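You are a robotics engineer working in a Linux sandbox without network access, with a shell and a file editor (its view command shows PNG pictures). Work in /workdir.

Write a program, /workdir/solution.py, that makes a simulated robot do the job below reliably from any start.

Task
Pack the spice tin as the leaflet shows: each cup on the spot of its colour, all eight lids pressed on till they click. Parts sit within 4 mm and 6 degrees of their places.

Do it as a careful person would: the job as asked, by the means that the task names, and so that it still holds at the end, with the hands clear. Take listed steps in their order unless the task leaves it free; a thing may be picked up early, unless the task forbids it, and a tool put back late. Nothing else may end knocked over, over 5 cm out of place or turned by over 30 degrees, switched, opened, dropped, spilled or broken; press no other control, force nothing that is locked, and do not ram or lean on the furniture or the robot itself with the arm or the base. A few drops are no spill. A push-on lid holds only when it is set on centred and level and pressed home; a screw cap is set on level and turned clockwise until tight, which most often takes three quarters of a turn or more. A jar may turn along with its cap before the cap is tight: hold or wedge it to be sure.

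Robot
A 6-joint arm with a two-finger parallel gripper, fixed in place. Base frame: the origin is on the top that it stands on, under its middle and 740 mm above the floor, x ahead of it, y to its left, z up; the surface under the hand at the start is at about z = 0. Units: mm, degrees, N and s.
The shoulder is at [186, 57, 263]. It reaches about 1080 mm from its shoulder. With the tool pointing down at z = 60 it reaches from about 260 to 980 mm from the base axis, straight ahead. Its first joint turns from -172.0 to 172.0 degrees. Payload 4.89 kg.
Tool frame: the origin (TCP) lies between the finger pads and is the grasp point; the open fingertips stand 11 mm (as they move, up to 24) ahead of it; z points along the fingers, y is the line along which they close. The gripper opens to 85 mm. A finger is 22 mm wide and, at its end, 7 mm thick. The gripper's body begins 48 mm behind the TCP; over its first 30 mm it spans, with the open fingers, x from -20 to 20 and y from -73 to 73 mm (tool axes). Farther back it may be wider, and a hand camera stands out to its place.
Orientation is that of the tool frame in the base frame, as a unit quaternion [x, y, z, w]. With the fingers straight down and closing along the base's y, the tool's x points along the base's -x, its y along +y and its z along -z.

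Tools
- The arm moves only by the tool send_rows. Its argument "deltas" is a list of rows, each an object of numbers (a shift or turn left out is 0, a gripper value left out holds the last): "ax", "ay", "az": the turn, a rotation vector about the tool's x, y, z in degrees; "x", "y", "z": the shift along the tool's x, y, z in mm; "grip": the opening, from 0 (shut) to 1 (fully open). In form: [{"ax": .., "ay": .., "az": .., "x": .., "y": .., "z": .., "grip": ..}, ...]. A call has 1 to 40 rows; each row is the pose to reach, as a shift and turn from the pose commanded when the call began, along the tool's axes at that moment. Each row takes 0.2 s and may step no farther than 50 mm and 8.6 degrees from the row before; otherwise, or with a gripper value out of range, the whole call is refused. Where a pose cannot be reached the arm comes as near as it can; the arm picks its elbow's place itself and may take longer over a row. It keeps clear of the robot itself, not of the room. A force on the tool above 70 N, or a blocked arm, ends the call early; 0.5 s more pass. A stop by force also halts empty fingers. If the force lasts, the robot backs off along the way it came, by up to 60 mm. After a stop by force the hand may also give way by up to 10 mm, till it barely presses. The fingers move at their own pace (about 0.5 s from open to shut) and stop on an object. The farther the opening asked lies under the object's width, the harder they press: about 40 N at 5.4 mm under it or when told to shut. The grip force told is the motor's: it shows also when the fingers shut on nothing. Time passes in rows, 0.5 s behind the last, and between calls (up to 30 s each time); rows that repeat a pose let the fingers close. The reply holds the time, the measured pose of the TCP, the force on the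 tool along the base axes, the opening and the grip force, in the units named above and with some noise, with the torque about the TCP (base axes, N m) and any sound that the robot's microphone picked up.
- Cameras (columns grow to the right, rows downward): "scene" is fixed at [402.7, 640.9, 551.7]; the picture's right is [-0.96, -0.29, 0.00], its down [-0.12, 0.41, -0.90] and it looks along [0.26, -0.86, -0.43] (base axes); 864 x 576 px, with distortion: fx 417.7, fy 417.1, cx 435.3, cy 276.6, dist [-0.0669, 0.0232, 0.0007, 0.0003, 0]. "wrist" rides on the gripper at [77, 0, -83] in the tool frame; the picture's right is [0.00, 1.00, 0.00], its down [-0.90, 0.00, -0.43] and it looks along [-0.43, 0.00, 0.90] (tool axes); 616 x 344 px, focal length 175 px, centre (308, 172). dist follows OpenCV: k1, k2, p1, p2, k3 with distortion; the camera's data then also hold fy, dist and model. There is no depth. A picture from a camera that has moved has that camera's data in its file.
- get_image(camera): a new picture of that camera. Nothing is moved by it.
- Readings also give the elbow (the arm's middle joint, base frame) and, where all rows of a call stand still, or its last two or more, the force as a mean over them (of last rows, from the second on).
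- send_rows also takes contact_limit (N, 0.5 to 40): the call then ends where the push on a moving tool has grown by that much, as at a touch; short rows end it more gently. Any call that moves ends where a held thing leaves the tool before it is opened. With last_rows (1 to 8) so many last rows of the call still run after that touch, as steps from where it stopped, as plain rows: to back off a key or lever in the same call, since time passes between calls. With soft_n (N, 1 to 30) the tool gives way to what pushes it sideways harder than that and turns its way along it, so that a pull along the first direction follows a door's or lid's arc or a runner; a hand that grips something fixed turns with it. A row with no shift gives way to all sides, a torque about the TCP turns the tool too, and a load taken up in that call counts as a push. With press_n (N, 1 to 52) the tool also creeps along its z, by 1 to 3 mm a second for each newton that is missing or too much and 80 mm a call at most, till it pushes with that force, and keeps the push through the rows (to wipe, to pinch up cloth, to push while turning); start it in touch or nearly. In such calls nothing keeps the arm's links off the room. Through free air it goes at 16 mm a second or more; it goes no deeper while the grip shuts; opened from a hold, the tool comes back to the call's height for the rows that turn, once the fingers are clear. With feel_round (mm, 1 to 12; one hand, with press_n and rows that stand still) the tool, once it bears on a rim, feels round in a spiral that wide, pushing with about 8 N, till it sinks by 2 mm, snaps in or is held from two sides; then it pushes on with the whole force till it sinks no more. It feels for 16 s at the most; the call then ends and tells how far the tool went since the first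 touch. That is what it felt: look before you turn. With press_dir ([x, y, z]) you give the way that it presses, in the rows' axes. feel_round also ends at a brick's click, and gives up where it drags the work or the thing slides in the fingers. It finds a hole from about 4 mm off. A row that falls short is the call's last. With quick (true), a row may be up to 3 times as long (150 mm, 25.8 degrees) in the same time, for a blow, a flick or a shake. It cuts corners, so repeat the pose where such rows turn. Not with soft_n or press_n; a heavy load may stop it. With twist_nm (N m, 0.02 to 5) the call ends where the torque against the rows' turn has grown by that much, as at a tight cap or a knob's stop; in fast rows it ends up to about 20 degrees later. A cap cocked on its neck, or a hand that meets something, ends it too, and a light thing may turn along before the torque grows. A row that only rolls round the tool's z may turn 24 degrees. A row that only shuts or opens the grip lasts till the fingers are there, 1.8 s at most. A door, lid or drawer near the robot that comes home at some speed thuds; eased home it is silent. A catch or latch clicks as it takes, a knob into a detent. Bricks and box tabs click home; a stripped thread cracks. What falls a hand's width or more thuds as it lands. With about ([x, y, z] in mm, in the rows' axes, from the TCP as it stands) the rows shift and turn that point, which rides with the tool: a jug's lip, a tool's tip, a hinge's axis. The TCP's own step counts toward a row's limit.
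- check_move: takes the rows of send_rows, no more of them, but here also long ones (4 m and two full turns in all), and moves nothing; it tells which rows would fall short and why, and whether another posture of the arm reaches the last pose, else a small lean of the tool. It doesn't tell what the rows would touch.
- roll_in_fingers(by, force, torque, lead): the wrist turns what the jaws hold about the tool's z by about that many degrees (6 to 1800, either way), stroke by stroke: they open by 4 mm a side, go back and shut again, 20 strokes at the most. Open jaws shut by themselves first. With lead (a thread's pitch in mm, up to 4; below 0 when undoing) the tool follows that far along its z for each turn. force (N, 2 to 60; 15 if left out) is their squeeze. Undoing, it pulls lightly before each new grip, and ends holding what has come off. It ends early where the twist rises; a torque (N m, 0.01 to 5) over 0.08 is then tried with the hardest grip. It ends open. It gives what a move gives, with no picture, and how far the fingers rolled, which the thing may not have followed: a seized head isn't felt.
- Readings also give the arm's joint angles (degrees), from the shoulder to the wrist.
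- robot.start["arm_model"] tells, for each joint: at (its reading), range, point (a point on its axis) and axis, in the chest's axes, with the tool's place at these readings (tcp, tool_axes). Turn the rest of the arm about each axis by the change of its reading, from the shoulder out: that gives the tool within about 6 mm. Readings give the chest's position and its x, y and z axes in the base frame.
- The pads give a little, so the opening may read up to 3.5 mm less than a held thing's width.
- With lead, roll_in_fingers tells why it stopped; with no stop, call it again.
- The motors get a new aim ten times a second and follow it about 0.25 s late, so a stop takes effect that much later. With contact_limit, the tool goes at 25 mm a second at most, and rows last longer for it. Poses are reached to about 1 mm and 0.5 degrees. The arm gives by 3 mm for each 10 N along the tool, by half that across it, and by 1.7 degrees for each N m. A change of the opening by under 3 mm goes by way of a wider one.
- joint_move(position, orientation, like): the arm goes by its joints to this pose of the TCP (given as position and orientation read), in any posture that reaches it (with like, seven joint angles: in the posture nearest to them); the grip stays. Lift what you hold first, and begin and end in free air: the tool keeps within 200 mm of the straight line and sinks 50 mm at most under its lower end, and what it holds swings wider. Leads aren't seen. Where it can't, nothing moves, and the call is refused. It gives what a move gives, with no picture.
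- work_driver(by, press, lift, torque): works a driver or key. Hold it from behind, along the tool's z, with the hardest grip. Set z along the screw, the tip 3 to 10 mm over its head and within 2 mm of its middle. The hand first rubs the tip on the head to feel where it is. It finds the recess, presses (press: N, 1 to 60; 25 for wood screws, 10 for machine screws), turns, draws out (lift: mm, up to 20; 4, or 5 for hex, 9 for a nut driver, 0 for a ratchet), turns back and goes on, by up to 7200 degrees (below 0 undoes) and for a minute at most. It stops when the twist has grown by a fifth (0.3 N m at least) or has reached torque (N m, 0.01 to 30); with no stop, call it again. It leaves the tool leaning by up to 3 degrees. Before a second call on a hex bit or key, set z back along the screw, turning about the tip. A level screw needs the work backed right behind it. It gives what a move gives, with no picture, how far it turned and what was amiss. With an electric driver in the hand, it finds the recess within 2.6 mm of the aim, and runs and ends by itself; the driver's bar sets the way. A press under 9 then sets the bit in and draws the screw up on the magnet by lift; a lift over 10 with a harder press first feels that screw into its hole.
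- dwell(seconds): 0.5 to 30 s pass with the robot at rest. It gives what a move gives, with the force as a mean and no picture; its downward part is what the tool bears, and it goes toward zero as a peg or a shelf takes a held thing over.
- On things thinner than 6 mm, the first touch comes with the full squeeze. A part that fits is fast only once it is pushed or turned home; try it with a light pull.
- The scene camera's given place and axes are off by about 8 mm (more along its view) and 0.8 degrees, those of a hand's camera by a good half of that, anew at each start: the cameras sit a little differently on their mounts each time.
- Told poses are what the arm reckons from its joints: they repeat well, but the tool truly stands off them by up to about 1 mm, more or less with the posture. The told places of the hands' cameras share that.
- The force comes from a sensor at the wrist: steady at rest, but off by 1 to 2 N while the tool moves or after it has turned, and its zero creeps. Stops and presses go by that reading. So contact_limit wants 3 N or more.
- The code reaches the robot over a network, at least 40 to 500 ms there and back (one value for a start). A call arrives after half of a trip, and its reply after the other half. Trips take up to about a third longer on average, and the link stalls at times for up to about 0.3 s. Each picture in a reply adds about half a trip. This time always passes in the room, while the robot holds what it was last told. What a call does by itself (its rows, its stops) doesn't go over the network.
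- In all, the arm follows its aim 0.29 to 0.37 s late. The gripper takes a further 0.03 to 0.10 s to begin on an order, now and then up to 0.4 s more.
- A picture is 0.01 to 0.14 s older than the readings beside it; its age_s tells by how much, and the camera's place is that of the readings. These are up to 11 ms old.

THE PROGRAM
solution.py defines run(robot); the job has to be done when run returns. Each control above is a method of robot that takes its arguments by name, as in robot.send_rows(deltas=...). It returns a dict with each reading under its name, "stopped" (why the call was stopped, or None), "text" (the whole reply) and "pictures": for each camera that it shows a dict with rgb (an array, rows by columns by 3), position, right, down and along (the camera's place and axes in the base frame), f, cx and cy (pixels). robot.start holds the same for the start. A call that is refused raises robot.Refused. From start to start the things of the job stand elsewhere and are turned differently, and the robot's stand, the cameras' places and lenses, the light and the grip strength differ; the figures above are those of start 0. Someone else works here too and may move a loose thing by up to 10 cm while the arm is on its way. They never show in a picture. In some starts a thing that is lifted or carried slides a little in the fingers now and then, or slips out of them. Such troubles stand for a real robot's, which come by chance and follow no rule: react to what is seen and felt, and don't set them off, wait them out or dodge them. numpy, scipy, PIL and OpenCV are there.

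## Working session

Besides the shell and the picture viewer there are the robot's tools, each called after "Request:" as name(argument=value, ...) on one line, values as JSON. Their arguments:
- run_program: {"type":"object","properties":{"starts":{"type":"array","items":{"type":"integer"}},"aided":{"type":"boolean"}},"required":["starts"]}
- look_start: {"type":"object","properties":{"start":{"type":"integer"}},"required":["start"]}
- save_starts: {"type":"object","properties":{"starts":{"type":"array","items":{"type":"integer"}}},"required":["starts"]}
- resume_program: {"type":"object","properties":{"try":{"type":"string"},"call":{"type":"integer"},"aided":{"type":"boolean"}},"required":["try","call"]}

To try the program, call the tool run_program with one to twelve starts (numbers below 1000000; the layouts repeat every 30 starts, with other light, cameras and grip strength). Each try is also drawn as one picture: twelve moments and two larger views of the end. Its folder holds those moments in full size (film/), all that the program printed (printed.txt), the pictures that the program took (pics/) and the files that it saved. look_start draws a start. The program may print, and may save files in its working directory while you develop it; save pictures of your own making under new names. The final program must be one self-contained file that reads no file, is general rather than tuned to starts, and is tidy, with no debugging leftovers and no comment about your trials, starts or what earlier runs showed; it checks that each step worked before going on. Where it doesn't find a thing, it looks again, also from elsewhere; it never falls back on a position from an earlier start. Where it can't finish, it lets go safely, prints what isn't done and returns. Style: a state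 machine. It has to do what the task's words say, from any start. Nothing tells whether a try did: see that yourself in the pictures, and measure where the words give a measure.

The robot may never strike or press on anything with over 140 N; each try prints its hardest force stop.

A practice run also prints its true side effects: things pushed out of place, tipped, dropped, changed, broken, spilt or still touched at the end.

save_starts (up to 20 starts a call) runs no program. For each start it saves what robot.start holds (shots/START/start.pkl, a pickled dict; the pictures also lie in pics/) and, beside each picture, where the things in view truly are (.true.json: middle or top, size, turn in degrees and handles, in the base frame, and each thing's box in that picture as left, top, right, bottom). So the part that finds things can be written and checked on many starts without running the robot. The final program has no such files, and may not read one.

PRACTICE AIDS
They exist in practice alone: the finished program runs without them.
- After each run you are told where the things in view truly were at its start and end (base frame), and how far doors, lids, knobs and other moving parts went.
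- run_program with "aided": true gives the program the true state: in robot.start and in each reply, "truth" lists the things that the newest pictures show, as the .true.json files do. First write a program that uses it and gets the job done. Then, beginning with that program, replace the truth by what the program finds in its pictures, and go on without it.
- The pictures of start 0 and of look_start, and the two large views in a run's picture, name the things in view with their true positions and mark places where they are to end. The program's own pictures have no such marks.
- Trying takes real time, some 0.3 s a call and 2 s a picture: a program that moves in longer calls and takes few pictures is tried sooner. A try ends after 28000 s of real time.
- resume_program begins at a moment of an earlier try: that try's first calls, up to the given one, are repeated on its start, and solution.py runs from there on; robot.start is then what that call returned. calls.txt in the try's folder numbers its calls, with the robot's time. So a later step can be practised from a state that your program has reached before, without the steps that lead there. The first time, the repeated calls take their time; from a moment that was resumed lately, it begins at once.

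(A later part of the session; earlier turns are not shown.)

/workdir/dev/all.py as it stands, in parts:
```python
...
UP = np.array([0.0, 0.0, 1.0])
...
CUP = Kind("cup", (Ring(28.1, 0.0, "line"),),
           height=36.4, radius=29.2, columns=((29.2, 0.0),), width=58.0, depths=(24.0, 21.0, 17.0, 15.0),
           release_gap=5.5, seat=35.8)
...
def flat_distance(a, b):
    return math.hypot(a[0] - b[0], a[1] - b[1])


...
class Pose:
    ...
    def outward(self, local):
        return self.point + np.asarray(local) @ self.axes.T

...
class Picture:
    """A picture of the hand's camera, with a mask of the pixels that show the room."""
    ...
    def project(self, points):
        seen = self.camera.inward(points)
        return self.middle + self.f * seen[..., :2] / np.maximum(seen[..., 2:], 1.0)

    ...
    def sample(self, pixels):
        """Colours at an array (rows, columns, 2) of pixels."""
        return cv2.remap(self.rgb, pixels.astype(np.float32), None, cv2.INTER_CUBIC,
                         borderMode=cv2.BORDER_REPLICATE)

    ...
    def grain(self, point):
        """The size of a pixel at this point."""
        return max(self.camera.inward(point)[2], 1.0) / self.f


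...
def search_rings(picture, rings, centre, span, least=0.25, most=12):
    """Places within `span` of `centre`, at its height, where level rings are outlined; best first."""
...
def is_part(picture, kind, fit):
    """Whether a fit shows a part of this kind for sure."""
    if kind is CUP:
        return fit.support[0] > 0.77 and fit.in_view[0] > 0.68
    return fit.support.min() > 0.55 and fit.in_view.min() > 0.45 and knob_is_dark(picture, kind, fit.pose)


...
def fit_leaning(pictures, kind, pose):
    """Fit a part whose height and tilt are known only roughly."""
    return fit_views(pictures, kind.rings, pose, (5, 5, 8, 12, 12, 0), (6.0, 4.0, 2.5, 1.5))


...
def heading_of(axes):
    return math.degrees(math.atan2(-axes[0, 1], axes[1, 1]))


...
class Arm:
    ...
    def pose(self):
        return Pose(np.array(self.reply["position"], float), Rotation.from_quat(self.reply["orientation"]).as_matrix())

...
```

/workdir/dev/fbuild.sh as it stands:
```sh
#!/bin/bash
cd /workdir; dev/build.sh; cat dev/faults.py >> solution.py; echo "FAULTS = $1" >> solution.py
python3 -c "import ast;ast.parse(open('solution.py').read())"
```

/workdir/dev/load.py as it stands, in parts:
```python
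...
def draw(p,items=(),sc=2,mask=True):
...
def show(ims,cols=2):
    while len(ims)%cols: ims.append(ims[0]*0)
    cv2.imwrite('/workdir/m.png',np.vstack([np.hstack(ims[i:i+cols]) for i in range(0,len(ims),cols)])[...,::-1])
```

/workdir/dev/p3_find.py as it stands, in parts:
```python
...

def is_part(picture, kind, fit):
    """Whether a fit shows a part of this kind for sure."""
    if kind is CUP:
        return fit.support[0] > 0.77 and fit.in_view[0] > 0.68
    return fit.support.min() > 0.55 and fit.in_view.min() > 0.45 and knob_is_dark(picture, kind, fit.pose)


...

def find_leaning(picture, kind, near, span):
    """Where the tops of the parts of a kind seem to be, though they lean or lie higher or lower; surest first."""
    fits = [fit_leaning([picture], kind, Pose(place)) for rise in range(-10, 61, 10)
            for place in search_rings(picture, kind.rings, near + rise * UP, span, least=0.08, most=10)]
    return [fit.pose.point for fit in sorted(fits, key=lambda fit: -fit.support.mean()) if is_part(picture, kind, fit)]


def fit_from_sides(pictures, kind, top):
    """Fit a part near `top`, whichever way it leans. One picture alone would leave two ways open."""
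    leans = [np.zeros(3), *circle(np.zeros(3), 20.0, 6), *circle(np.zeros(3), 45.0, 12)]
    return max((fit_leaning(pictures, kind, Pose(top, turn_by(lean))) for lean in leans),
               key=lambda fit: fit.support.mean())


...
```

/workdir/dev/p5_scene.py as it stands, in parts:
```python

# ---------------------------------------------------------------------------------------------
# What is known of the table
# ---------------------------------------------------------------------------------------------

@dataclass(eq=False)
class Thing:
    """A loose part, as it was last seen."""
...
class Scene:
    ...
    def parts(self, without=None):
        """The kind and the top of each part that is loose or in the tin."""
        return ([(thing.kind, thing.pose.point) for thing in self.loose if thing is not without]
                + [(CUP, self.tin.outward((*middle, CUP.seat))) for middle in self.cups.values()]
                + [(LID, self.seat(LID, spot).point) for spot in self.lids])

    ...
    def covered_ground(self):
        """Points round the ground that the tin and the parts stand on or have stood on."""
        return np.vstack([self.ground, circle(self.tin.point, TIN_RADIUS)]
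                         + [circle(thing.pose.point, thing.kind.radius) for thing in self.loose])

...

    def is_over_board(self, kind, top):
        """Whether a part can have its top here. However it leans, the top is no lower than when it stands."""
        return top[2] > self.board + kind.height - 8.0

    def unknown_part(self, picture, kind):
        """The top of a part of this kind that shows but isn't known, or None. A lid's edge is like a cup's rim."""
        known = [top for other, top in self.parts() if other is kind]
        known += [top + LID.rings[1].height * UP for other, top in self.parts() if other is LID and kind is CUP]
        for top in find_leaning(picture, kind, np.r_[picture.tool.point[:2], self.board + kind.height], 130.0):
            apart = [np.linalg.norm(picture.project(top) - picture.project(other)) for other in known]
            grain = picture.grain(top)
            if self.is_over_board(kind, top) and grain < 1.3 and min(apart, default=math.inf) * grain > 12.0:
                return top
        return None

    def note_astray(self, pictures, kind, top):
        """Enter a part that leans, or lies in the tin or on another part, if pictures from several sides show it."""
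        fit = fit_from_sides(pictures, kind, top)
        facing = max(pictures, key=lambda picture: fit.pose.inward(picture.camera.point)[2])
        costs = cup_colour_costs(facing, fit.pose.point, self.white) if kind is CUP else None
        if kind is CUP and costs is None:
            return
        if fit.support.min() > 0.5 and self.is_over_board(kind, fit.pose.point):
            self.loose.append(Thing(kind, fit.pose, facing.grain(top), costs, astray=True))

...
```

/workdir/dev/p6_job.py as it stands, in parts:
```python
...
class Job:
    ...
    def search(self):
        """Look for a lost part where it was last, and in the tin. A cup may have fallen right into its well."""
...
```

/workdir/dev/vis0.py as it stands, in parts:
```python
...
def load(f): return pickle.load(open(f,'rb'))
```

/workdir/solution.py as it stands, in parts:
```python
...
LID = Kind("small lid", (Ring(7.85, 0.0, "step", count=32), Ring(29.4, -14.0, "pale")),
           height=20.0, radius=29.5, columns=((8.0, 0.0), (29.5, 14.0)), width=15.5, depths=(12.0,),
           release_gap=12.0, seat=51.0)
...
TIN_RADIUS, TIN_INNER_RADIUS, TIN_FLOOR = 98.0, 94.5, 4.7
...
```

```bash
cd /workdir; tail -22 runs/022_start20/trace.txt | cut -c1-220; cat dev/load.py; ls runs/022_start20/pics | tail -50 | tr '\n' ' '
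```

```text
 38 locate>take at [955.8 -90.3  49. ] tilt 0 true [955. -91.  30.] head -60->-60 lean 0 hold [-3.   0.  -4.5] depth 24 open 73.0
 40 take>carry 
 45 carry>line_up 
 47 line_up>set_down slid [0.3 0.  0.2] tilt 0.3 w 58.0 est-true [ 0.1 -0.1  1.6] tt 0 tin-true [-0.2 -0.1] gap 3.0
   FAULT miss (-6, 7, 0)
     [50] [724.7 -75.4  83.5] w 58.0 lim 6.0 ['stopped in row 13: TOUCH']
 52 check>check_again tin [699.2 -31.9] 1.9 cup off [0. 0.] DOUBT [('cup', 6)]
 54 check_again>choose_step 
 61 choose_step>search ======== green cup t=122.8
 61 search>locate 
 75 locate>survey 
 75 survey>choose_step orange(866,-94) yellow(863,-4) blue(953,-2) s(783,139) s(604,133) s(693,136) red(1039,92) black(1042,2) s(873,139) s(963,140) l(449,-39) s(423,128) s(514,130)
 91 choose_step>locate ======== green cup t=206.6
 91 locate>survey 
 91 survey>choose_step orange(866,-93) yellow(863,-4) blue(953,-2) s(783,139) s(604,133) s(693,136) red(1039,92) black(1042,2) s(873,139) s(965,142) l(449,-38) s(423,128) s(514,130)
107 choose_step>locate ======== green cup t=253.5
107 locate>survey 
107 survey>choose_step orange(866,-93) yellow(863,-4) blue(953,-2) s(783,139) s(604,133) s(691,137) red(1039,92) black(1042,2) s(873,139) s(963,140) l(449,-38) s(423,128) s(514,130)
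123 choose_step>locate ======== green cup t=297.2
123 locate>survey 
123 park>None 
Not finished: 3 tries to find the loose parts were not enough (the green cup). Still to do: the green cup, the red cup, the yellow cup, the orange cup, the blue cup, the black cup, the lid of the white cup, the lid of th
import pickle,glob,sys,time,os
_src=''.join(open(f).read() for f in sorted(glob.glob('/workdir/dev/p[0-9]_*.py')))
exec(compile(_src,'/workdir/dev/all.py','exec'))
open('/workdir/dev/all.py','w').write(_src)
np.set_printoptions(precision=2,suppress=True,linewidth=170)
def ld(f,mount=np.zeros(6)):
    o=pickle.load(open(f,'rb')); s=o['state']
    p=Picture(o['pictures']['wrist'],mount,Pose(np.array(s['position']),Rotation.from_quat(s['orientation']).as_matrix()),s['gripper_width'])
    T=o.get('truth'); p.truth=T['things'] if isinstance(T,dict) else T
    return p
def draw(p,items=(),sc=2,mask=True):
    im=cv2.resize(p.rgb.clip(0,255).astype(np.uint8),None,fx=sc,fy=sc,interpolation=cv2.INTER_CUBIC)
    if mask:
        m=cv2.resize(p.clear,None,fx=sc,fy=sc,interpolation=cv2.INTER_NEAREST)
        cv2.drawContours(im,cv2.findContours(m,cv2.RETR_LIST,cv2.CHAIN_APPROX_NONE)[0],-1,(255,0,255),1)
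    for rings,pose in items:
        for u in p.project(pose.outward(ring_points(rings)[0])):
            cv2.circle(im,tuple(np.rint((u+.5)*sc-.5).astype(int).clip(-9999,9999).tolist()),1,(0,255,0),-1)
    return im
def show(ims,cols=2):
    while len(ims)%cols: ims.append(ims[0]*0)
    cv2.imwrite('/workdir/m.png',np.vstack([np.hstack(ims[i:i+cols]) for i in range(0,len(ims),cols)])[...,::-1])
097_wrist.json 097_wrist.png 100_wrist.json 100_wrist.png 102_wrist.json 102_wrist.png 104_wrist.json 104_wrist.png 107_wrist.json 107_wrist.png 109_wrist.json 109_wrist.png 111_wrist.json 111_wrist.png 114_wrist.json 114_wrist.png 116_wrist.json 116_wrist.png 118_wrist.json 118_wrist.png 121_wrist.json 121_wrist.png 123_wrist.json 123_wrist.png 125_wrist.json 125_wrist.png 128_wrist.json 128_wrist.png 130_wrist.json 130_wrist.png 132_wrist.json 132_wrist.png 135_wrist.json 135_wrist.png 137_wrist.json 137_wrist.png 139_wrist.json 139_wrist.png 142_wrist.json 142_wrist.png 144_wrist.json 144_wrist.png 146_wrist.json 146_wrist.png 149_wrist.json 149_wrist.png 151_wrist.json 151_wrist.png 153_wrist.json 153_wrist.png 
```

```bash
cd /workdir; cat > dev/t18.py <<'E'
exec(open('/workdir/dev/load.py').read())
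import re
d='runs/022_start20'
L=pickle.load(open(d+'/log.pkl','rb'))
mount=np.array(eval(re.search(r'mount (\[.*?\])',open(d+'/trace.txt').read()).group(1)))
ims=[]
for n in range(61,76):
    if L[n][0]!='get_image': continue
    o=L[n][2]; s=L[n-1][2]
    p=Picture(o['pictures']['wrist'],mount,Pose(np.array(s['position']),Rotation.from_quat(s['orientation']).as_matrix()),s['gripper_width'])
    near=np.r_[p.tool.point[:2],12.0+CUP.height]
    fits=[fit_leaning([p],CUP,Pose(pl)) for rise in range(-10,61,10) for pl in search_rings(p,CUP.rings,near+rise*UP,130.,least=.08,most=10)]
    fits=sorted(fits,key=lambda f:-f.support.mean())
    print(n,p.tool.point,[(np.round(f.pose.point).tolist(),round(f.pose.tilt),round(f.support[0],2),round(f.in_view[0],2)) for f in fits if flat_distance(f.pose.point,(737,-91))<30][:5])
    ims.append(draw(p,[(CUP.rings,f.pose) for f in fits if is_part(p,CUP,f)],sc=1))
show(ims,2)
E
python3 dev/t18.py
```

```text
61 [732.1 -84.7 122.9] [([731.0, -74.0, 58.0], 12, np.float64(0.5), np.float64(1.0)), ([731.0, -75.0, 55.0], 9, np.float64(0.48), np.float64(1.0))]
63 [732.2 -84.9 153. ] [([723.0, -84.0, 68.0], 9, np.float64(0.38), np.float64(1.0)), ([724.0, -84.0, 64.0], 8, np.float64(0.34), np.float64(1.0)), ([714.0, -89.0, 98.0], 12, np.float64(0.34), np.float64(1.0)), ([728.0, -79.0, 56.0], 8, np.float64(0.33), np.float64(1.0)), ([763.0, -94.0, 37.0], 11, np.float64(0.31), np.float64(1.0))]
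65 [732.3 -84.9 152.5] [([736.0, -92.0, 65.0], 16, np.float64(0.75), np.float64(1.0)), ([737.0, -86.0, 53.0], 9, np.float64(0.73), np.float64(1.0)), ([737.0, -82.0, 47.0], 5, np.float64(0.69), np.float64(1.0)), ([736.0, -92.0, 67.0], 11, np.float64(0.59), np.float64(1.0)), ([735.0, -97.0, 80.0], 14, np.float64(0.58), np.float64(1.0))]
68 [732.  -85.  153.2] [([731.0, -75.0, 59.0], 8, np.float64(0.45), np.float64(1.0)), ([731.0, -76.0, 55.0], 5, np.float64(0.44), np.float64(1.0)), ([731.0, -77.0, 52.0], 5, np.float64(0.36), np.float64(1.0))]
70 [698.8 -31.9 153. ] [([726.0, -78.0, 51.0], 8, np.float64(0.45), np.float64(1.0)), ([719.0, -76.0, 63.0], 14, np.float64(0.45), np.float64(1.0)), ([733.0, -80.0, 41.0], 3, np.float64(0.39), np.float64(1.0))]
72 [698.8 -32.1 153.5] [([731.0, -83.0, 69.0], 4, np.float64(0.44), np.float64(1.0)), ([731.0, -83.0, 70.0], 5, np.float64(0.44), np.float64(1.0)), ([733.0, -89.0, 91.0], 22, np.float64(0.42), np.float64(1.0)), ([733.0, -87.0, 103.0], 16, np.float64(0.39), np.float64(1.0)), ([745.0, -91.0, 34.0], 11, np.float64(0.3), np.float64(1.0))]
75 [699.8 -30.9 153. ] [([729.0, -76.0, 49.0], 10, np.float64(0.45), np.float64(1.0)), ([730.0, -80.0, 43.0], 9, np.float64(0.42), np.float64(1.0))]
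```

View /workdir/m.png

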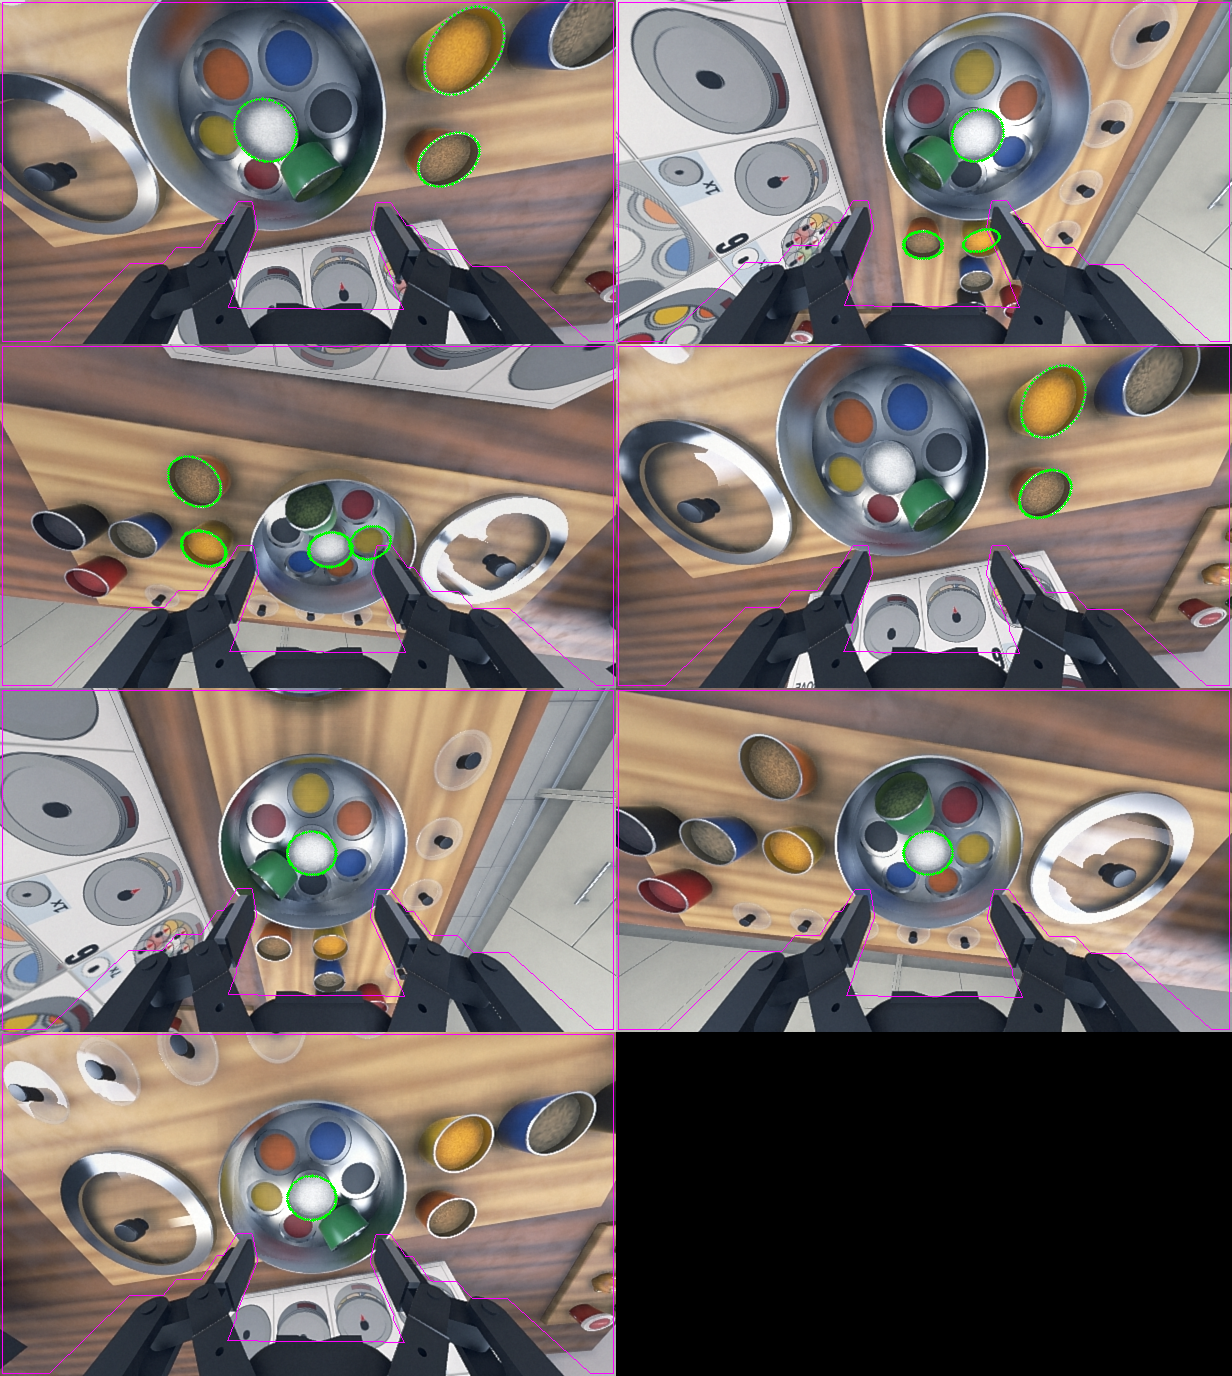

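```bash
cd /workdir; python3 - <<'E'
p='dev/p3_find.py'; s=open(p).read()
s=s.replace('''def is_part(picture, kind, fit):
    """Whether a fit shows a part of this kind for sure."""
    if kind is CUP:
        return fit.support[0] > 0.77 and fit.in_view[0] > 0.68
''','''def is_part(picture, kind, fit, least_rim=0.77):
    """Whether a fit shows a part of this kind."""
    if kind is CUP:
        return fit.support[0] > least_rim and fit.in_view[0] > 0.68
''')
s=s.replace('''    return [fit.pose.point for fit in sorted(fits, key=lambda fit: -fit.support.mean()) if is_part(picture, kind, fit)]
''','''    return [fit.pose.point for fit in sorted(fits, key=lambda fit: -fit.support.mean())
            if is_part(picture, kind, fit, least_rim=0.62)]
''')
open(p,'w').write(s)
E
cat > dev/t19.py <<'E'
exec(open('/workdir/dev/load.py').read())
import re
d='runs/022_start20'
L=pickle.load(open(d+'/log.pkl','rb'))
mount=np.array(eval(re.search(r'mount (\[.*?\])',open(d+'/trace.txt').read()).group(1)))
def pic(n):
    o=L[n][2]; s=L[n-1][2]
    return Picture(o['pictures']['wrist'],mount,Pose(np.array(s['position']),Rotation.from_quat(s['orientation']).as_matrix()),s['gripper_width'])
print([n for n in range(50,76) if L[n][0]=='get_image'])
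for ns in ((63,65,68),(56,58,61)):
  try:
    P=[pic(n) for n in ns]
  except Exception as e: print(e); continue
  for top in ([736,-92,65.],[737,-86,53.],[732,-85,52.]):
    f=fit_from_sides(P,CUP,np.array(top)); print(ns,top,f.pose.point,f.pose.outward((0,0,-18)),round(f.pose.tilt),f.support,f.in_view)
E
python3 dev/t19.py
```

```text
[54, 56, 58, 61, 63, 65, 68, 70, 72, 75]
(63, 65, 68) [736, -92, 65.0] [737.15 -92.12  58.57] [728.76 -81.22  46.96] 50 [0.62] [1.]
(63, 65, 68) [737, -86, 53.0] [737.16 -92.09  58.5 ] [728.74 -81.21  46.89] 50 [0.63] [1.]
(63, 65, 68) [732, -85, 52.0] [736.83 -92.17  57.65] [728.04 -81.54  46.08] 50 [0.57] [1.]
(56, 58, 61) [736, -92, 65.0] [738.55 -92.07  58.53] [731.08 -81.16  46.32] 47 [0.56] [1.]
(56, 58, 61) [737, -86, 53.0] [738.38 -90.6   56.74] [732.01 -78.5   45.03] 49 [0.43] [1.]
(56, 58, 61) [732, -85, 52.0] [735.61 -89.94  54.09] [724.8  -81.21  42.65] 51 [0.29] [1.]
```

```bash
cd /workdir; cat > dev/t20.py <<'E'
exec(open('/workdir/dev/load.py').read())
import re,random
random.seed(int(sys.argv[1]))
ds=sorted(glob.glob('runs/019_start*'))[int(sys.argv[1])::2]
tot=0;G=[]
for d in ds:
    L=pickle.load(open(d+'/log.pkl','rb'))
    mount=np.array(eval(re.search(r'mount (\[.*?\])',open(d+'/trace.txt').read()).group(1)))
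    ns=[n for n in range(14,170) if L[n][0]=='get_image']
    ns=[n for n in ns if next(L[k][2] for k in range(n,0,-1) if L[k][0]=='send_rows')['gripper_width']>80]
    for n in random.sample(ns,min(12,len(ns))):
        o=L[n][2]; s=next(L[k][2] for k in range(n,0,-1) if L[k][0]=='send_rows')
        p=Picture(o['pictures']['wrist'],mount,Pose(np.array(s['position']),Rotation.from_quat(s['orientation']).as_matrix()),s['gripper_width'])
        T=o['truth']; T=T['things'] if isinstance(T,dict) else T
        tops=[np.array(t['centre'])+(0,0,18) for t in T if 'cup' in t['name']]
        near=np.r_[p.tool.point[:2],12.0+CUP.height]
        fits=[fit_leaning([p],CUP,Pose(pl)) for rise in range(-10,61,10) for pl in search_rings(p,CUP.rings,near+rise*UP,130.,least=.08,most=10)]
        tot+=1
        g=[f for f in fits if is_part(p,CUP,f,0.62) and f.pose.point[2]>40.4 and p.grain(f.pose.point)<1.3 and min([np.linalg.norm(p.project(f.pose.point)-p.project(t))*p.grain(f.pose.point) for t in tops]+[99])>12]
        if g:
            f=max(g,key=lambda f:f.support[0]); print(d,n,f.pose.point,round(f.pose.tilt),f.support,flush=True)
print('pictures',tot)
E
(python3 dev/t20.py 0 > /tmp/g0.txt 2>&1 &  python3 dev/t20.py 1 > /tmp/g1.txt 2>&1; wait); cat /tmp/g0.txt /tmp/g1.txt
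```

```text
runs/019_start112 56 [ 822.99 -207.47   65.7 ] 5 [0.67]
runs/019_start112 72 [ 778.24 -194.74   66.35] 4 [0.66]
runs/019_start112 96 [ 792.45 -152.21  108.37] 2 [0.62]
runs/019_start112 27 [ 774.56 -169.69  109.4 ] 2 [0.72]
runs/019_start112 132 [ 782.29 -190.88   67.23] 5 [0.68]
runs/019_start112 23 [ 760.59 -185.65   77.3 ] 3 [0.64]
runs/019_start117 146 [759.5   88.12  58.36] 8 [0.63]
runs/019_start117 38 [759.28  88.68  57.92] 8 [0.62]
runs/019_start117 164 [759.55  88.57  57.71] 8 [0.65]
runs/019_start117 128 [639.1   58.24  80.5 ] 9 [0.66]
runs/019_start117 112 [892.66  90.98  58.87] 9 [0.76]
runs/019_start133 39 [ 839.99 -155.3    90.77] 3 [0.66]
runs/019_start133 55 [ 771.34 -161.65   78.15] 3 [0.7]
runs/019_start133 75 [783.45  98.94  70.52] 16 [0.64]
runs/019_start133 73 [656.04 -31.73  58.29] 13 [0.62]
runs/019_start141 130 [1146.52   55.71   70.94] 24 [0.96]
runs/019_start157 55 [ 764.81 -133.36   79.  ] 9 [0.68]
runs/019_start157 109 [ 771.32 -141.14   69.41] 5 [0.71]
runs/019_start157 145 [755.74 103.15  59.49] 9 [0.65]
runs/019_start173 91 [ 653.75 -142.16  102.73] 14 [0.66]
runs/019_start173 129 [1164.82   63.8    60.84] 24 [1.]
runs/019_start173 17 [873.23  90.11  92.22] 17 [0.63]
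runs/019_start173 111 [889.33 108.03  49.38] 9 [0.76]
runs/019_start173 127 [637.44  70.5   72.13] 9 [0.67]
runs/019_start173 21 [1011.5    40.68   77.44] 7 [0.64]
pictures 72
runs/019_start113 38 [ 649.8  -146.38  109.09] 16 [0.73]
runs/019_start113 74 [ 813.4  -119.18   98.07] 2 [0.71]
runs/019_start113 58 [961.6  134.36  49.44] 17 [0.62]
runs/019_start113 112 [889.34 106.6   48.97] 7 [0.74]
runs/019_start113 56 [ 791.97 -123.76   87.67] 2 [0.62]
runs/019_start113 130 [1162.49   64.29   60.71] 24 [1.]
runs/019_start118 116 [902.31  49.    93.13] 15 [0.64]
runs/019_start118 150 [ 731.18 -150.28  107.3 ] 4 [0.64]
runs/019_start140 83 [ 622.32 -138.18   95.11] 7 [0.62]
runs/019_start140 137 [636.68  55.32  83.57] 11 [0.71]
runs/019_start140 65 [ 779.51 -161.4    87.65] 5 [0.62]
runs/019_start140 121 [888.18  96.49  59.51] 9 [0.73]
runs/019_start140 47 [ 858.45 -186.99  110.46] 4 [0.71]
runs/019_start147 124 [ 746.44 -155.7    77.49] 9 [0.7]
runs/019_start147 126 [894.71  80.7   71.16] 11 [0.73]
runs/019_start147 70 [ 750.32 -175.08   59.2 ] 4 [0.66]
runs/019_start147 36 [830.17 -55.89  98.67] 7 [0.65]
runs/019_start147 108 [ 844.78 -150.81  109.62] 3 [0.63]
runs/019_start169 76 [785.36 105.21  60.15] 14 [0.62]
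runs/019_start169 112 [890.69  99.08  49.17] 8 [0.78]
runs/019_start169 40 [ 867.21 -206.32   49.38] 3 [0.62]
runs/019_start169 94 [ 854.4  -191.56  107.56] 4 [0.66]
runs/019_start169 38 [760.53  88.29  56.91] 6 [0.64]
runs/019_start179 146 [759.96  88.1   57.53] 7 [0.66]
runs/019_start179 112 [889.69 101.23  48.68] 7 [0.73]
runs/019_start179 164 [759.37  87.    58.25] 7 [0.66]
runs/019_start179 16 [638.73  85.74  59.27] 5 [0.64]
pictures 72
```

```bash
cd /workdir; cat > dev/t21.py <<'E'
exec(open('/workdir/dev/load.py').read())
import re
ims=[]
for d,n in (('runs/019_start113',130),('runs/019_start141',130)):
    L=pickle.load(open(d+'/log.pkl','rb'))
    mount=np.array(eval(re.search(r'mount (\[.*?\])',open(d+'/trace.txt').read()).group(1)))
    o=L[n][2]; s=next(L[k][2] for k in range(n,0,-1) if L[k][0]=='send_rows')
    p=Picture(o['pictures']['wrist'],mount,Pose(np.array(s['position']),Rotation.from_quat(s['orientation']).as_matrix()),s['gripper_width'])
    print(p.tool.point)
    near=np.r_[p.tool.point[:2],12.0+CUP.height]
    fits=[fit_leaning([p],CUP,Pose(pl)) for rise in range(-10,61,10) for pl in search_rings(p,CUP.rings,near+rise*UP,130.,least=.08,most=10)]
    ims.append(draw(p,[(CUP.rings,f.pose) for f in fits if is_part(p,CUP,f)],sc=2))
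show(ims,1)
E
python3 dev/t21.py
```

```text
[1049.2    0.2  113.9]
[1049.2    3.9  113.3]
```

View /workdir/m.png

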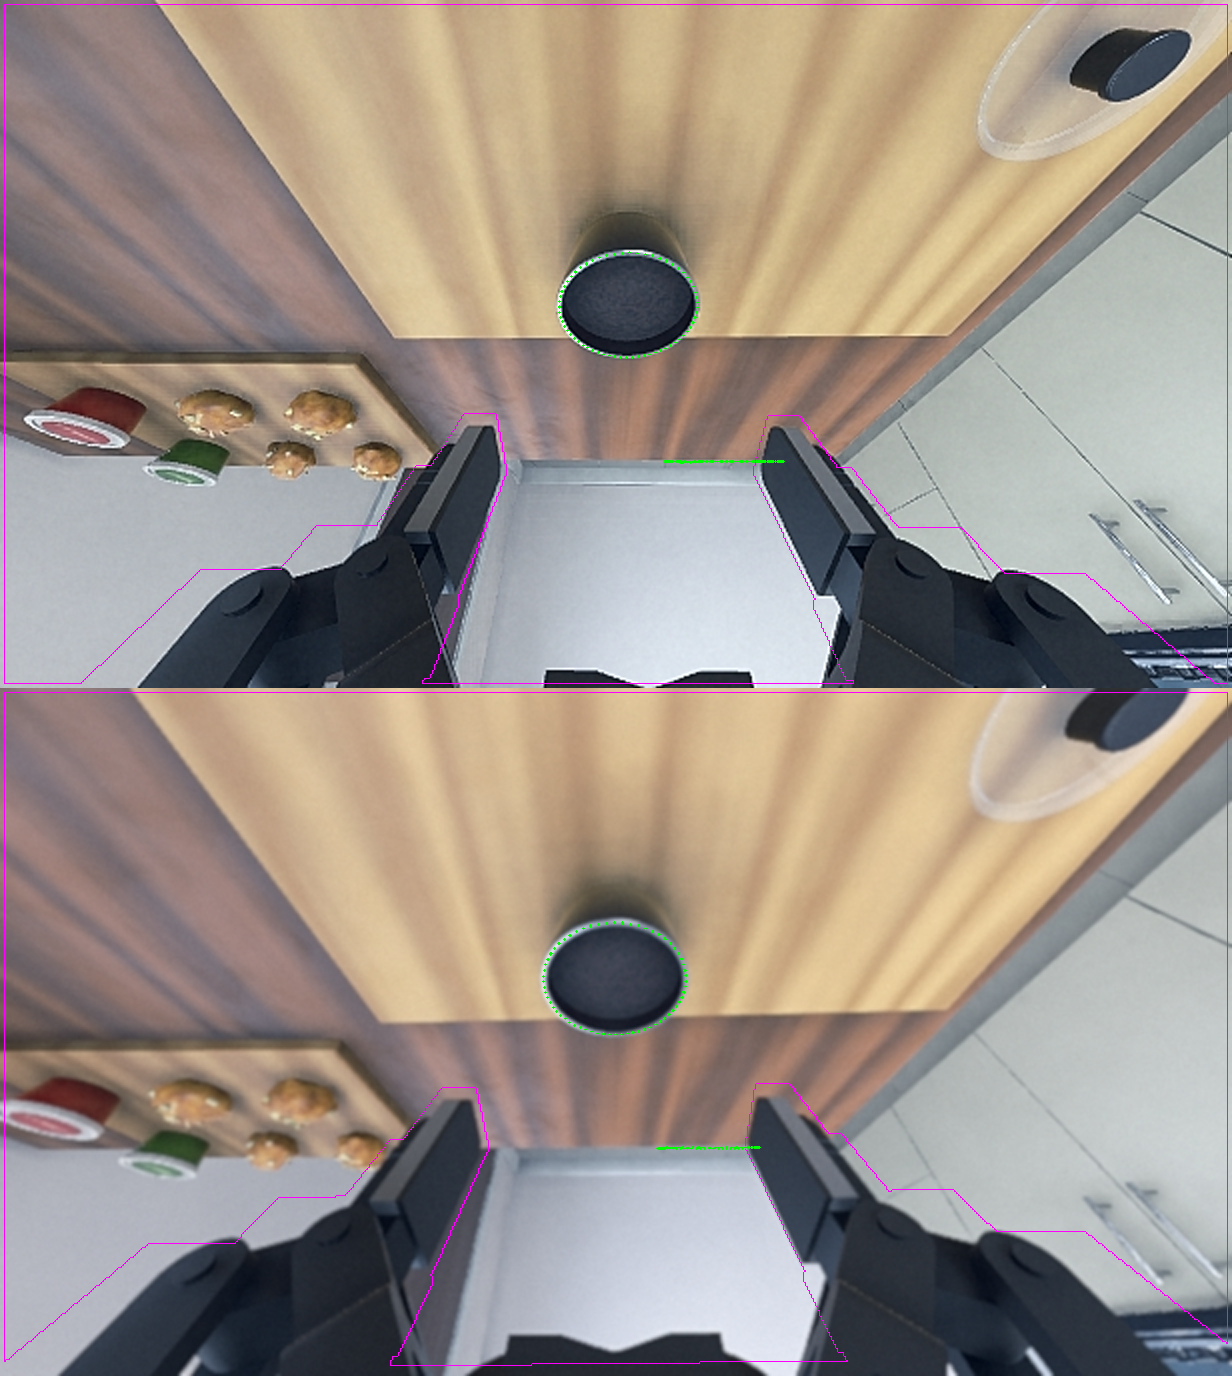

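```bash
cd /workdir; python3 - <<'E'
p='dev/p3_find.py'; s=open(p).read()
old=s[s.index("def find_leaning("):s.index("def fit_from_sides(")]
new='''def find_leaning(picture, kind, near, span):
    """Fits to what may be parts of a kind, though they lean or lie higher or lower than `near`; surest first."""
    fits = [fit_leaning([picture], kind, Pose(place)) for rise in range(-10, 61, 10)
            for place in search_rings(picture, kind.rings, near + rise * UP, span, least=0.08, most=10)]
    return sorted(fits, key=lambda fit: -fit.support.mean())


'''
s=s.replace(old,new); open(p,'w').write(s)
p='dev/p5_scene.py'; s=open(p).read()
old=s[s.index("    def is_over_board("):s.index("    def note_astray(")]
new='''    def is_over_board(self, kind, top):
        """Whether a part can have its top here. However it leans, the top is no lower than when it stands."""
        edges = ConvexHull(self.covered_ground()[:, :2]).equations
        return top[2] > self.board + kind.height - 8.0 and (edges @ np.r_[top[:2], 1.0]).max() < 40.0

    def unknown_part(self, picture, kind):
        """The top of a part of this kind that shows but isn't known, or None.

        A lid's edge is like a cup's rim. A cup in the tin may lean on the wall, and then its rim shows badly.
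        """
        known = [top for other, top in self.parts() if other is kind]
        known += [top + LID.rings[1].height * UP for other, top in self.parts() if other is LID and kind is CUP]
        for fit in find_leaning(picture, kind, np.r_[picture.tool.point[:2], self.board + kind.height], 130.0):
            top, grain = fit.pose.point, picture.grain(fit.pose.point)
            apart = [grain * np.linalg.norm(picture.project(top) - picture.project(other)) for other in known]
            least_rim = 0.62 if flat_distance(top, self.tin.point) < TIN_RADIUS else SURE_RIM
            if (is_part(picture, kind, fit, least_rim) and self.is_over_board(kind, top)
                    and grain < 1.3 and min(apart, default=math.inf) > 12.0):
                return top
        return None

'''
s=s.replace(old,new); open(p,'w').write(s)
p='dev/p3_find.py'; s=open(p).read()
s=s.replace("least_rim=0.77","least_rim=SURE_RIM")
s=s.replace('''# ---------------------------------------------------------------------------------------------

def solid(kind, pose):''','''# ---------------------------------------------------------------------------------------------

SURE_RIM = 0.77  # the share of a cup's rim that has to lie on a bright line


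def solid(kind, pose):''')
open(p,'w').write(s)
E
dev/fbuild.sh "{('cup','green'):('miss',(-6,7,0)), ('cup','blue'):('drop',(0,0,-35)), ('cup','black'):('drop',(-3,3,-35)), ('small lid','white'):('drop',(6,5,0)), ('small lid','red'):('drop',(20,30,0)), ('small lid','black'):('drop',(3,-4,-10)), ('large lid',None):('drop',(4,3,0))}"; awk 'length>120' dev/p[0-9]_*.py; grep -n SURE_RIM solution.py; python3 -m pyflakes solution.py 2>&1 | head
```

```text
400:SURE_RIM = 0.77  # the share of a cup's rim that has to lie on a bright line
494:def is_part(picture, kind, fit, least_rim=SURE_RIM):
934:            least_rim = 0.62 if flat_distance(top, self.tin.point) < TIN_RADIUS else SURE_RIM
python3.13: No module named pyflakes
```

Request:
run_program(starts=[20,22], aided=true)

```text
start 20: the program ran to its end; ended at 364 s after 152 calls; force stops 0; side effects: none; picture: runs/023_start20/film.png
truly, at the start (base frame, mm): spice tin middle [699.0, -32.0, 42.0], turned -179.0 degrees; white spice cup middle [1045.0, -89.0, 30.0], turned -179.0 degrees; yellow spice cup middle [863.0, -3.0, 30.0], turned -179.0 degrees; red spice cup middle [1041.0, 91.0, 30.0], turned -179.0 degrees; green spice cup middle [955.0, -91.0, 30.0], turned -179.0 degrees; black spice cup middle [1043.0, 1.0, 30.0], turned -179.0 degrees; blue spice cup middle [953.0, -1.0, 30.0], turned -179.0 degrees; orange spice cup middle [865.0, -93.0, 30.0], turned -179.0 degrees; small clear lid middle [965.0, 143.0, 22.0], turned -179.0 degrees; small clear lid middle [875.0, 140.0, 22.0], turned -179.0 degrees; small clear lid middle [785.0, 138.0, 22.0], turned -179.0 degrees; small clear lid middle [695.0, 136.0, 22.0], turned -179.0 degrees; small clear lid middle [605.0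, 134.0, 22.0], turned -179.0 degrees; small clear lid middle [515.0, 132.0, 22.0], turned -179.0 degrees; small clear lid middle [425.0, 130.0, 22.0], turned -179.0 degrees; large window lid middle [449.0, -38.0, 31.0], turned -179.0 degrees
truly, at the end (base frame, mm): spice tin middle [699.0, -32.0, 42.0], turned -179.0 degrees; white spice cup middle [698.0, -31.0, 34.0], turned -178.0 degrees; yellow spice cup middle [863.0, -3.0, 30.0], turned -179.0 degrees; red spice cup middle [1041.0, 91.0, 30.0], turned -179.0 degrees; green spice cup middle [727.0, -92.0, 45.0], turned -157.0 degrees; black spice cup middle [1043.0, 1.0, 30.0], turned -179.0 degrees; blue spice cup middle [953.0, -1.0, 30.0], turned -179.0 degrees; orange spice cup middle [865.0, -93.0, 30.0], turned -179.0 degrees; small clear lid middle [965.0, 143.0, 22.0], turned -179.0 degrees; small clear lid middle [875.0, 140.0, 22.0], turned -179.0 degrees; small clear lid middle [785.0, 138.0, 22.0], turned -179.0 degrees; small clear lid middle [695.0, 136.0, 22.0], turned -179.0 degrees; small clear lid middle [605.0, 134.0, 22.0], turned -179.0 degrees; small clear lid middle [515.0, 132.0, 22.0], turned -179.0 degrees; small clear lid middle [425.0, 130.0, 22.0], turned -179.0 degrees; large window lid middle [449.0, -38.0, 31.0], turned -179.0 degrees
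Not finished: 3 tries to find the loose parts were not enough (the green cup). Still to do: the green cup, the red cup, the yellow cup, the orange cup, the blue cup, the black cup, the lid of the white cup, the lid of the green cup, the lid of the red cup, the lid of the yellow cup, the lid of the orange cup, the lid of the blue cup, the lid of the black cup, the large lid. cpu 75

start 22: the program ran to its end; ended at 877 s after 499 calls; force stops 0; side effects: none; picture: runs/023_start22/film.png
truly, at the start (base frame, mm): spice tin middle [701.0, -30.0, 42.0], turned 177.0 degrees; white spice cup middle [1043.0, -111.0, 30.0], turned 177.0 degrees; yellow spice cup middle [867.0, -13.0, 30.0], turned 177.0 degrees; red spice cup middle [1051.0, 69.0, 30.0], turned 177.0 degrees; green spice cup middle [953.0, -107.0, 30.0], turned 177.0 degrees; blue spice cup middle [957.0, -17.0, 30.0], turned 177.0 degrees; orange spice cup middle [863.0, -103.0, 30.0], turned 177.0 degrees; small clear lid middle [978.0, 125.0, 22.0], turned 177.0 degrees; small clear lid middle [889.0, 129.0, 22.0], turned 177.0 degrees; small clear lid middle [799.0, 133.0, 22.0], turned 177.0 degrees; small clear lid middle [709.0, 137.0, 22.0], turned 177.0 degrees; small clear lid middle [619.0, 141.0, 22.0], turned 177.0 degrees; small clear lid middle [529.0, 145.0, 22.0], turned 177.0 degrees; small clear lid middle [439.0, 149.0, 22.0], turned 177.0 degrees; large window lid middle [452.0, -19.0, 31.0], turned 177.0 degrees
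truly, at the end (base frame, mm): spice tin middle [702.0, -31.0, 42.0], turned 177.0 degrees; white spice cup middle [702.0, -30.0, 34.0], turned 178.0 degrees; yellow spice cup middle [639.0, -28.0, 34.0], turned 177.0 degrees; red spice cup middle [669.0, -84.0, 34.0], turned 57.0 degrees; green spice cup middle [731.0, -86.0, 34.0], turned 164.0 degrees; black spice cup middle [764.0, -33.0, 34.0], turned 55.0 degrees; blue spice cup middle [735.0, 22.0, 34.0], turned 177.0 degrees; orange spice cup middle [674.0, 26.0, 34.0], turned 177.0 degrees; small clear lid middle [735.0, 22.0, 58.0], turned 177.0 degrees; small clear lid middle [639.0, -28.0, 58.0], turned 177.0 degrees; small clear lid middle [731.0, -86.0, 58.0], turned 177.0 degrees; small clear lid middle [702.0, -30.0, 58.0], turned 178.0 degrees; small clear lid middle [669.0, -84.0, 58.0], turned 179.0 degrees; small clear lid middle [674.0, 26.0, 58.0], turned 177.0 degrees; small clear lid middle [764.0, -33.0, 58.0], turned 175.0 degrees; large window lid middle [702.0, -31.0, 81.0], turned 178.0 degrees
The tin is packed: seven cups on their spots, and all eight lids clicked. cpu 123
```

```bash
cd /workdir; tail -32 runs/023_start20/trace.txt | cut -c1-230; grep -n -A6 FAULT runs/023_start22/trace.txt | cut -c1-200 | head -70
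```

```text
 16 survey>choose_step green(956,-91) orange(866,-93) blue(953,-1) yellow(864,-4) s(781,139) s(694,135) s(603,134) red(1040,91) black(1043,2) white(1046,-88) s(874,139) s(963,141) l(449,-38) s(424,128) s(513,131)
 20 choose_step>locate ======== white cup t=37.0
 20 locate>take at [1045.3  -88.2   48.9] tilt 0 true [1045.  -89.   30.] head 0->0 lean 22 hold [0.  0.  1.1] depth 17 open 73.0
 22 take>carry 
 27 carry>line_up 
 29 line_up>set_down slid [-0.6  0.  -0.2] tilt 0.5 w 58.0 est-true [0.4 0.1 1.3] tt 0 tin-true [0.1 0. ] gap 7.1
     [33] [698.2 -32.4  54.6] w 58.0 lim 4.0 ['stopped in row 12: TOUCH']
 30 set_down>release over seat 0.9
 35 check>choose_step tin [699.5 -31.6] 1.9 cup off [0. 0.]
 38 choose_step>locate ======== green cup t=75.6
 38 locate>take at [955.7 -90.3  48.9] tilt 0 true [955. -91.  30.] head -60->-60 lean 0 hold [-3.   0.  -4.5] depth 24 open 73.0
 40 take>carry 
 45 carry>line_up 
 47 line_up>set_down slid [-0.   0.6 -0.5] tilt 0.3 w 57.6 est-true [ 0.8 -0.2  1.6] tt 0 tin-true [ 0.1 -0. ] gap 3.7
   FAULT miss (-6, 7, 0)
     [50] [724.4 -75.7  79.9] w 57.6 lim 6.0 ['stopped in row 14: TOUCH']
 52 check>check_again tin [699.2 -31.7] 1.8 cup off [0. 0.] DOUBT [('cup', 6)]
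 55 check_again>choose_step 
 62 choose_step>search ======== green cup t=124.5
 62 search>locate 
 89 locate>survey 
 89 survey>choose_step orange(866,-93) blue(953,-2) yellow(864,-4) s(783,138) s(694,135) s(604,133) red(1039,91) black(1042,2) s(874,139) s(963,140) l(449,-39) s(424,128) s(514,130)
105 choose_step>locate ======== green cup t=235.8
105 locate>survey 
105 survey>choose_step orange(866,-93) blue(953,-2) yellow(863,-3) s(783,138) s(693,135) s(604,132) red(1039,91) black(1042,2) s(874,139) s(965,142) l(449,-38) s(424,128) s(514,130)
135 choose_step>locate ======== green cup t=314.9
135 locate>survey 
135 survey>choose_step orange(866,-94) blue(953,-2) yellow(864,-4) s(783,138) s(692,137) s(604,132) red(1039,91) black(1042,2) s(874,139) s(963,140) l(449,-38) s(424,128) s(514,130)
151 choose_step>locate ======== green cup t=359.3
151 locate>survey 
151 park>None 
Not finished: 3 tries to find the loose parts were not enough (the green cup). Still to do: the green cup, the red cup, the yellow cup, the orange cup, the blue cup, the black cup, the lid of the white cup, the lid of the green cu
21:   FAULT miss (-6, 7, 0)
22-     [56] [724.5 -78.7  87.4] w 56.7 lim 6.0 ['stopped in row 12: TOUCH']
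23- 58 check>check_again tin [701.6 -30.9] -2.8 cup off [0. 0.] DOUBT [('cup', 6)]
24- 61 check_again>choose_step 
25- 68 choose_step>search ======== green cup t=118.7
26- 68 search>locate cup [728.9 -84.3  56.7] mid [727.1 -81.4  38.8] tilt 11 true [727. -81.  38.] 11
27- 77 locate>take at [728.9 -84.3  56.7] tilt 11 true [727. -81.  38.] head -60->-60 lean 8 hold [0.  0.  4.3] depth 15 open 73.0
--
63:   FAULT drop [  0.   0. -35.]
64-161 recover>search 
65-161 search>check 
66-171 check>choose_step tin [701.7 -31.1] -2.7 cup off [-0. -1.]
67-173 choose_step>locate ======== black cup t=309.2
68-173 locate>take at [1047.5  -21.5   49.1] tilt 0 true [1047.  -21.   30.] head 0->0 lean 22 hold [ 5.6  0.  -1.1] depth 17 open 73.0
69-175 take>carry 
--
72:   FAULT drop [ -3.   3. -35.]
73-186 recover>search 
74-186 search>locate cup [763.6 -33.1  56.3] mid [761.4 -30.9  38.3] tilt 10 true [761. -30.  38.] 10
75-196 locate>take at [763.6 -33.1  56.3] tilt 10 true [761. -30.  38.] head 0->0 lean 30 hold [ 5.2  0.  -3.2] depth 17 open 64.0
76-198 take>carry 
77-202 carry>line_up 
78-204 line_up>set_aside slid [-0.5 -0.1  1.1] tilt 0.6 w 58.1 est-true [ 0.9 -0.3 -0.4] tt 0 tin-true [ 1.2 -0.8] gap -2.0
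--
105:   FAULT drop [6. 5. 0.]
106-285 recover>search 
107-285 search>locate small lid [703.8 -29.   70.2] mid [705.5 -27.5  60.5] tilt 13 true [705. -27.  60.] 13
108-294 locate>take at [703.8 -29.   70.2] tilt 13 true [705. -27.  60.] head 40->40 lean 0 hold [ 0.   0.  12.5] depth 12 open 30.5
109-296 take>carry 
110-299 carry>line_up 
111-301 line_up>set_down slid [ 0.  -0.3  0. ] tilt 0.2 w 15.7 est-true [ 0.2 -0.7  0.3] tt 1 tin-true [ 0.9 -1.2] gap 3.7
--
132:   FAULT drop [20. 30.  0.]
133-341 recover>search 
134-341 search>locate small lid [679.5 -64.3  73.1] mid [680.1 -63.3  63.2] tilt 6 true [680. -63.  63.] 7
135-350 locate>take at [679.5 -64.3  73.1] tilt 6 true [680. -63.  63.] head 50->50 lean 0 hold [ 0.   0.  12.5] depth 12 open 30.5
136-352 take>carry 
137-355 carry>line_up 
138-357 line_up>set_down slid [-0.  -0.3 -0.2] tilt 0.1 w 15.7 est-true [ 0.4 -0.2 -0.2] tt 0 tin-true [ 1.1 -1.5] gap 3.5
--
179:   FAULT drop [  3.  -4. -10.]
180-433 recover>search 
181-433 search>locate small lid [764.2 -34.   68.8] mid [764.2 -33.9  58.8] tilt 1 true [764. -34.  59.] 0
182-443 locate>take at [764.2 -34.   68.8] tilt 1 true [764. -34.  59.] head 0->0 lean 0 hold [ 0.   0.  12.5] depth 12 open 30.5
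183-445 take>carry 
184-448 carry>line_up 
185-450 line_up>set_down slid [ 0.1 -0.1 -0.1] tilt 0.1 w 15.7 est-true [ 0.5 -0.7  0. ] tt 1 tin-true [ 1.2 -0.9] gap 3.6
--
196:   FAULT drop [4. 3. 0.]
197-472 recover>search 
198-472 search>locate large lid [707.5 -27.1 104.2] mid [706.5 -27.9  86.5] tilt 4 true [706. -27.  87.] 4
199-481 locate>take at [707.5 -27.1 104.2] tilt 4 true [706. -27.  87.] head 0->0 lean 0 hold [0.  0.  5.7] depth 18 open 45.0
200-483 take>carry 
201-486 carry>line_up 
202-488 line_up>set_down slid [-0.  -0.2 -0. ] tilt 0.1 w 29.7 est-true [ 0.4 -1.2 -1.1] tt 0 tin-true [ 0.2 -1.3] gap 13.6
```

```bash
cd /workdir; cat > dev/t22.py <<'E'
exec(open('/workdir/dev/load.py').read())
import re
d='runs/023_start20'
L=pickle.load(open(d+'/log.pkl','rb'))
mount=np.array(eval(re.search(r'mount (\[.*?\])',open(d+'/trace.txt').read()).group(1)))
def pic(n):
    o=L[n][2]; s=next(L[k][2] for k in range(n,0,-1) if L[k][0]=='send_rows')
    return Picture(o['pictures']['wrist'],mount,Pose(np.array(s['position']),Rotation.from_quat(s['orientation']).as_matrix()),s['gripper_width'])
ns=[n for n in range(55,90) if L[n][0]=='get_image']
T=L[ns[-1]][2]['truth']; T=T['things'] if isinstance(T,dict) else T
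print([t for t in T if 'green' in t['name']])
ims=[]
for n in ns:
    p=pic(n)
    fits=[f for f in find_leaning(p,CUP,np.r_[p.tool.point[:2],48.4],130.) if flat_distance(f.pose.point,(699,-32))<98 and flat_distance(f.pose.point,(699,-32))>25 and f.pose.point[2]>40]
    print(n,p.tool.point,round(heading_of(p.tool.axes)),[(np.round(f.pose.point).tolist(),round(f.pose.tilt),float(round(f.support[0],2))) for f in fits[:2]])
    ims.append(draw(p,[(CUP.rings,f.pose) for f in fits[:1]],sc=1))
show(ims[:12],3)
E
python3 dev/t22.py
```

```text
[{'name': 'green spice cup', 'centre': [727.0, -92.0, 45.0], 'size': [58.0, 58.0, 36.0], 'yaw': -157.0, 'tilt': 73, 'foot_top_z': [7.0, 83.0]}]
55 [706.3 -44.7 113. ] -60 [([734.0, -102.0, 52.0], 4, 0.72), ([732.0, -99.0, 56.0], 5, 0.69)]
57 [732.2 -84.6 123.8] 0 [([788.0, -22.0, 98.0], 10, 0.73), ([636.0, -47.0, 52.0], 17, 0.53)]
59 [732.2 -84.5 123.3] 100 [([674.0, 45.0, 107.0], 2, 0.83), ([790.0, -8.0, 107.0], 12, 0.63)]
62 [732.  -84.6 122.5] -100 [([672.0, 18.0, 46.0], 15, 0.45), ([730.0, -98.0, 44.0], 17, 0.44)]
64 [731.8 -84.5 153.1] 0 [([636.0, -42.0, 48.0], 12, 0.53), ([638.0, -52.0, 70.0], 24, 0.53)]
66 [731.9 -84.6 153.5] 100 [([781.0, 11.0, 109.0], 5, 0.72), ([646.0, -44.0, 41.0], 5, 0.7)]
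68 [649.8 -49.2 123.3] 0 [([755.0, -65.0, 108.0], 7, 0.56), ([651.0, 20.0, 43.0], 14, 0.55)]
70 [650.2 -49.2 123. ] 100 [([635.0, -44.0, 43.0], 15, 0.53), ([662.0, -0.0, 50.0], 9, 0.48)]
73 [650.3 -48.9 123. ] -100 [([735.0, -103.0, 50.0], 8, 0.61), ([732.0, -99.0, 56.0], 6, 0.55)]
75 [731.8 -84.8 152.8] -100 [([673.0, 16.0, 46.0], 10, 0.62), ([672.0, 16.0, 44.0], 10, 0.59)]
77 [672.6  16.4 123.5] 0 [([736.0, -106.0, 49.0], 20, 0.75), ([729.0, -97.0, 59.0], 19, 0.74)]
79 [673.2  16.  122.5] 100 [([719.0, 20.0, 43.0], 18, 0.55), ([725.0, -85.0, 58.0], 17, 0.54)]
82 [673.   15.9 122.8] -100 [([735.0, -100.0, 58.0], 5, 0.77), ([751.0, -21.0, 50.0], 25, 0.72)]
84 [699.5 -32.  153. ] 0 [([671.0, -78.0, 52.0], 25, 0.64), ([671.0, -78.0, 49.0], 24, 0.55)]
86 [699.5 -32.  152.7] 100 [([639.0, 29.0, 108.0], 4, 0.59), ([643.0, -38.0, 40.0], 18, 0.55)]
89 [699.  -32.  153.1] -100 [([732.0, -99.0, 52.0], 15, 0.62), ([752.0, -28.0, 47.0], 20, 0.58)]
```

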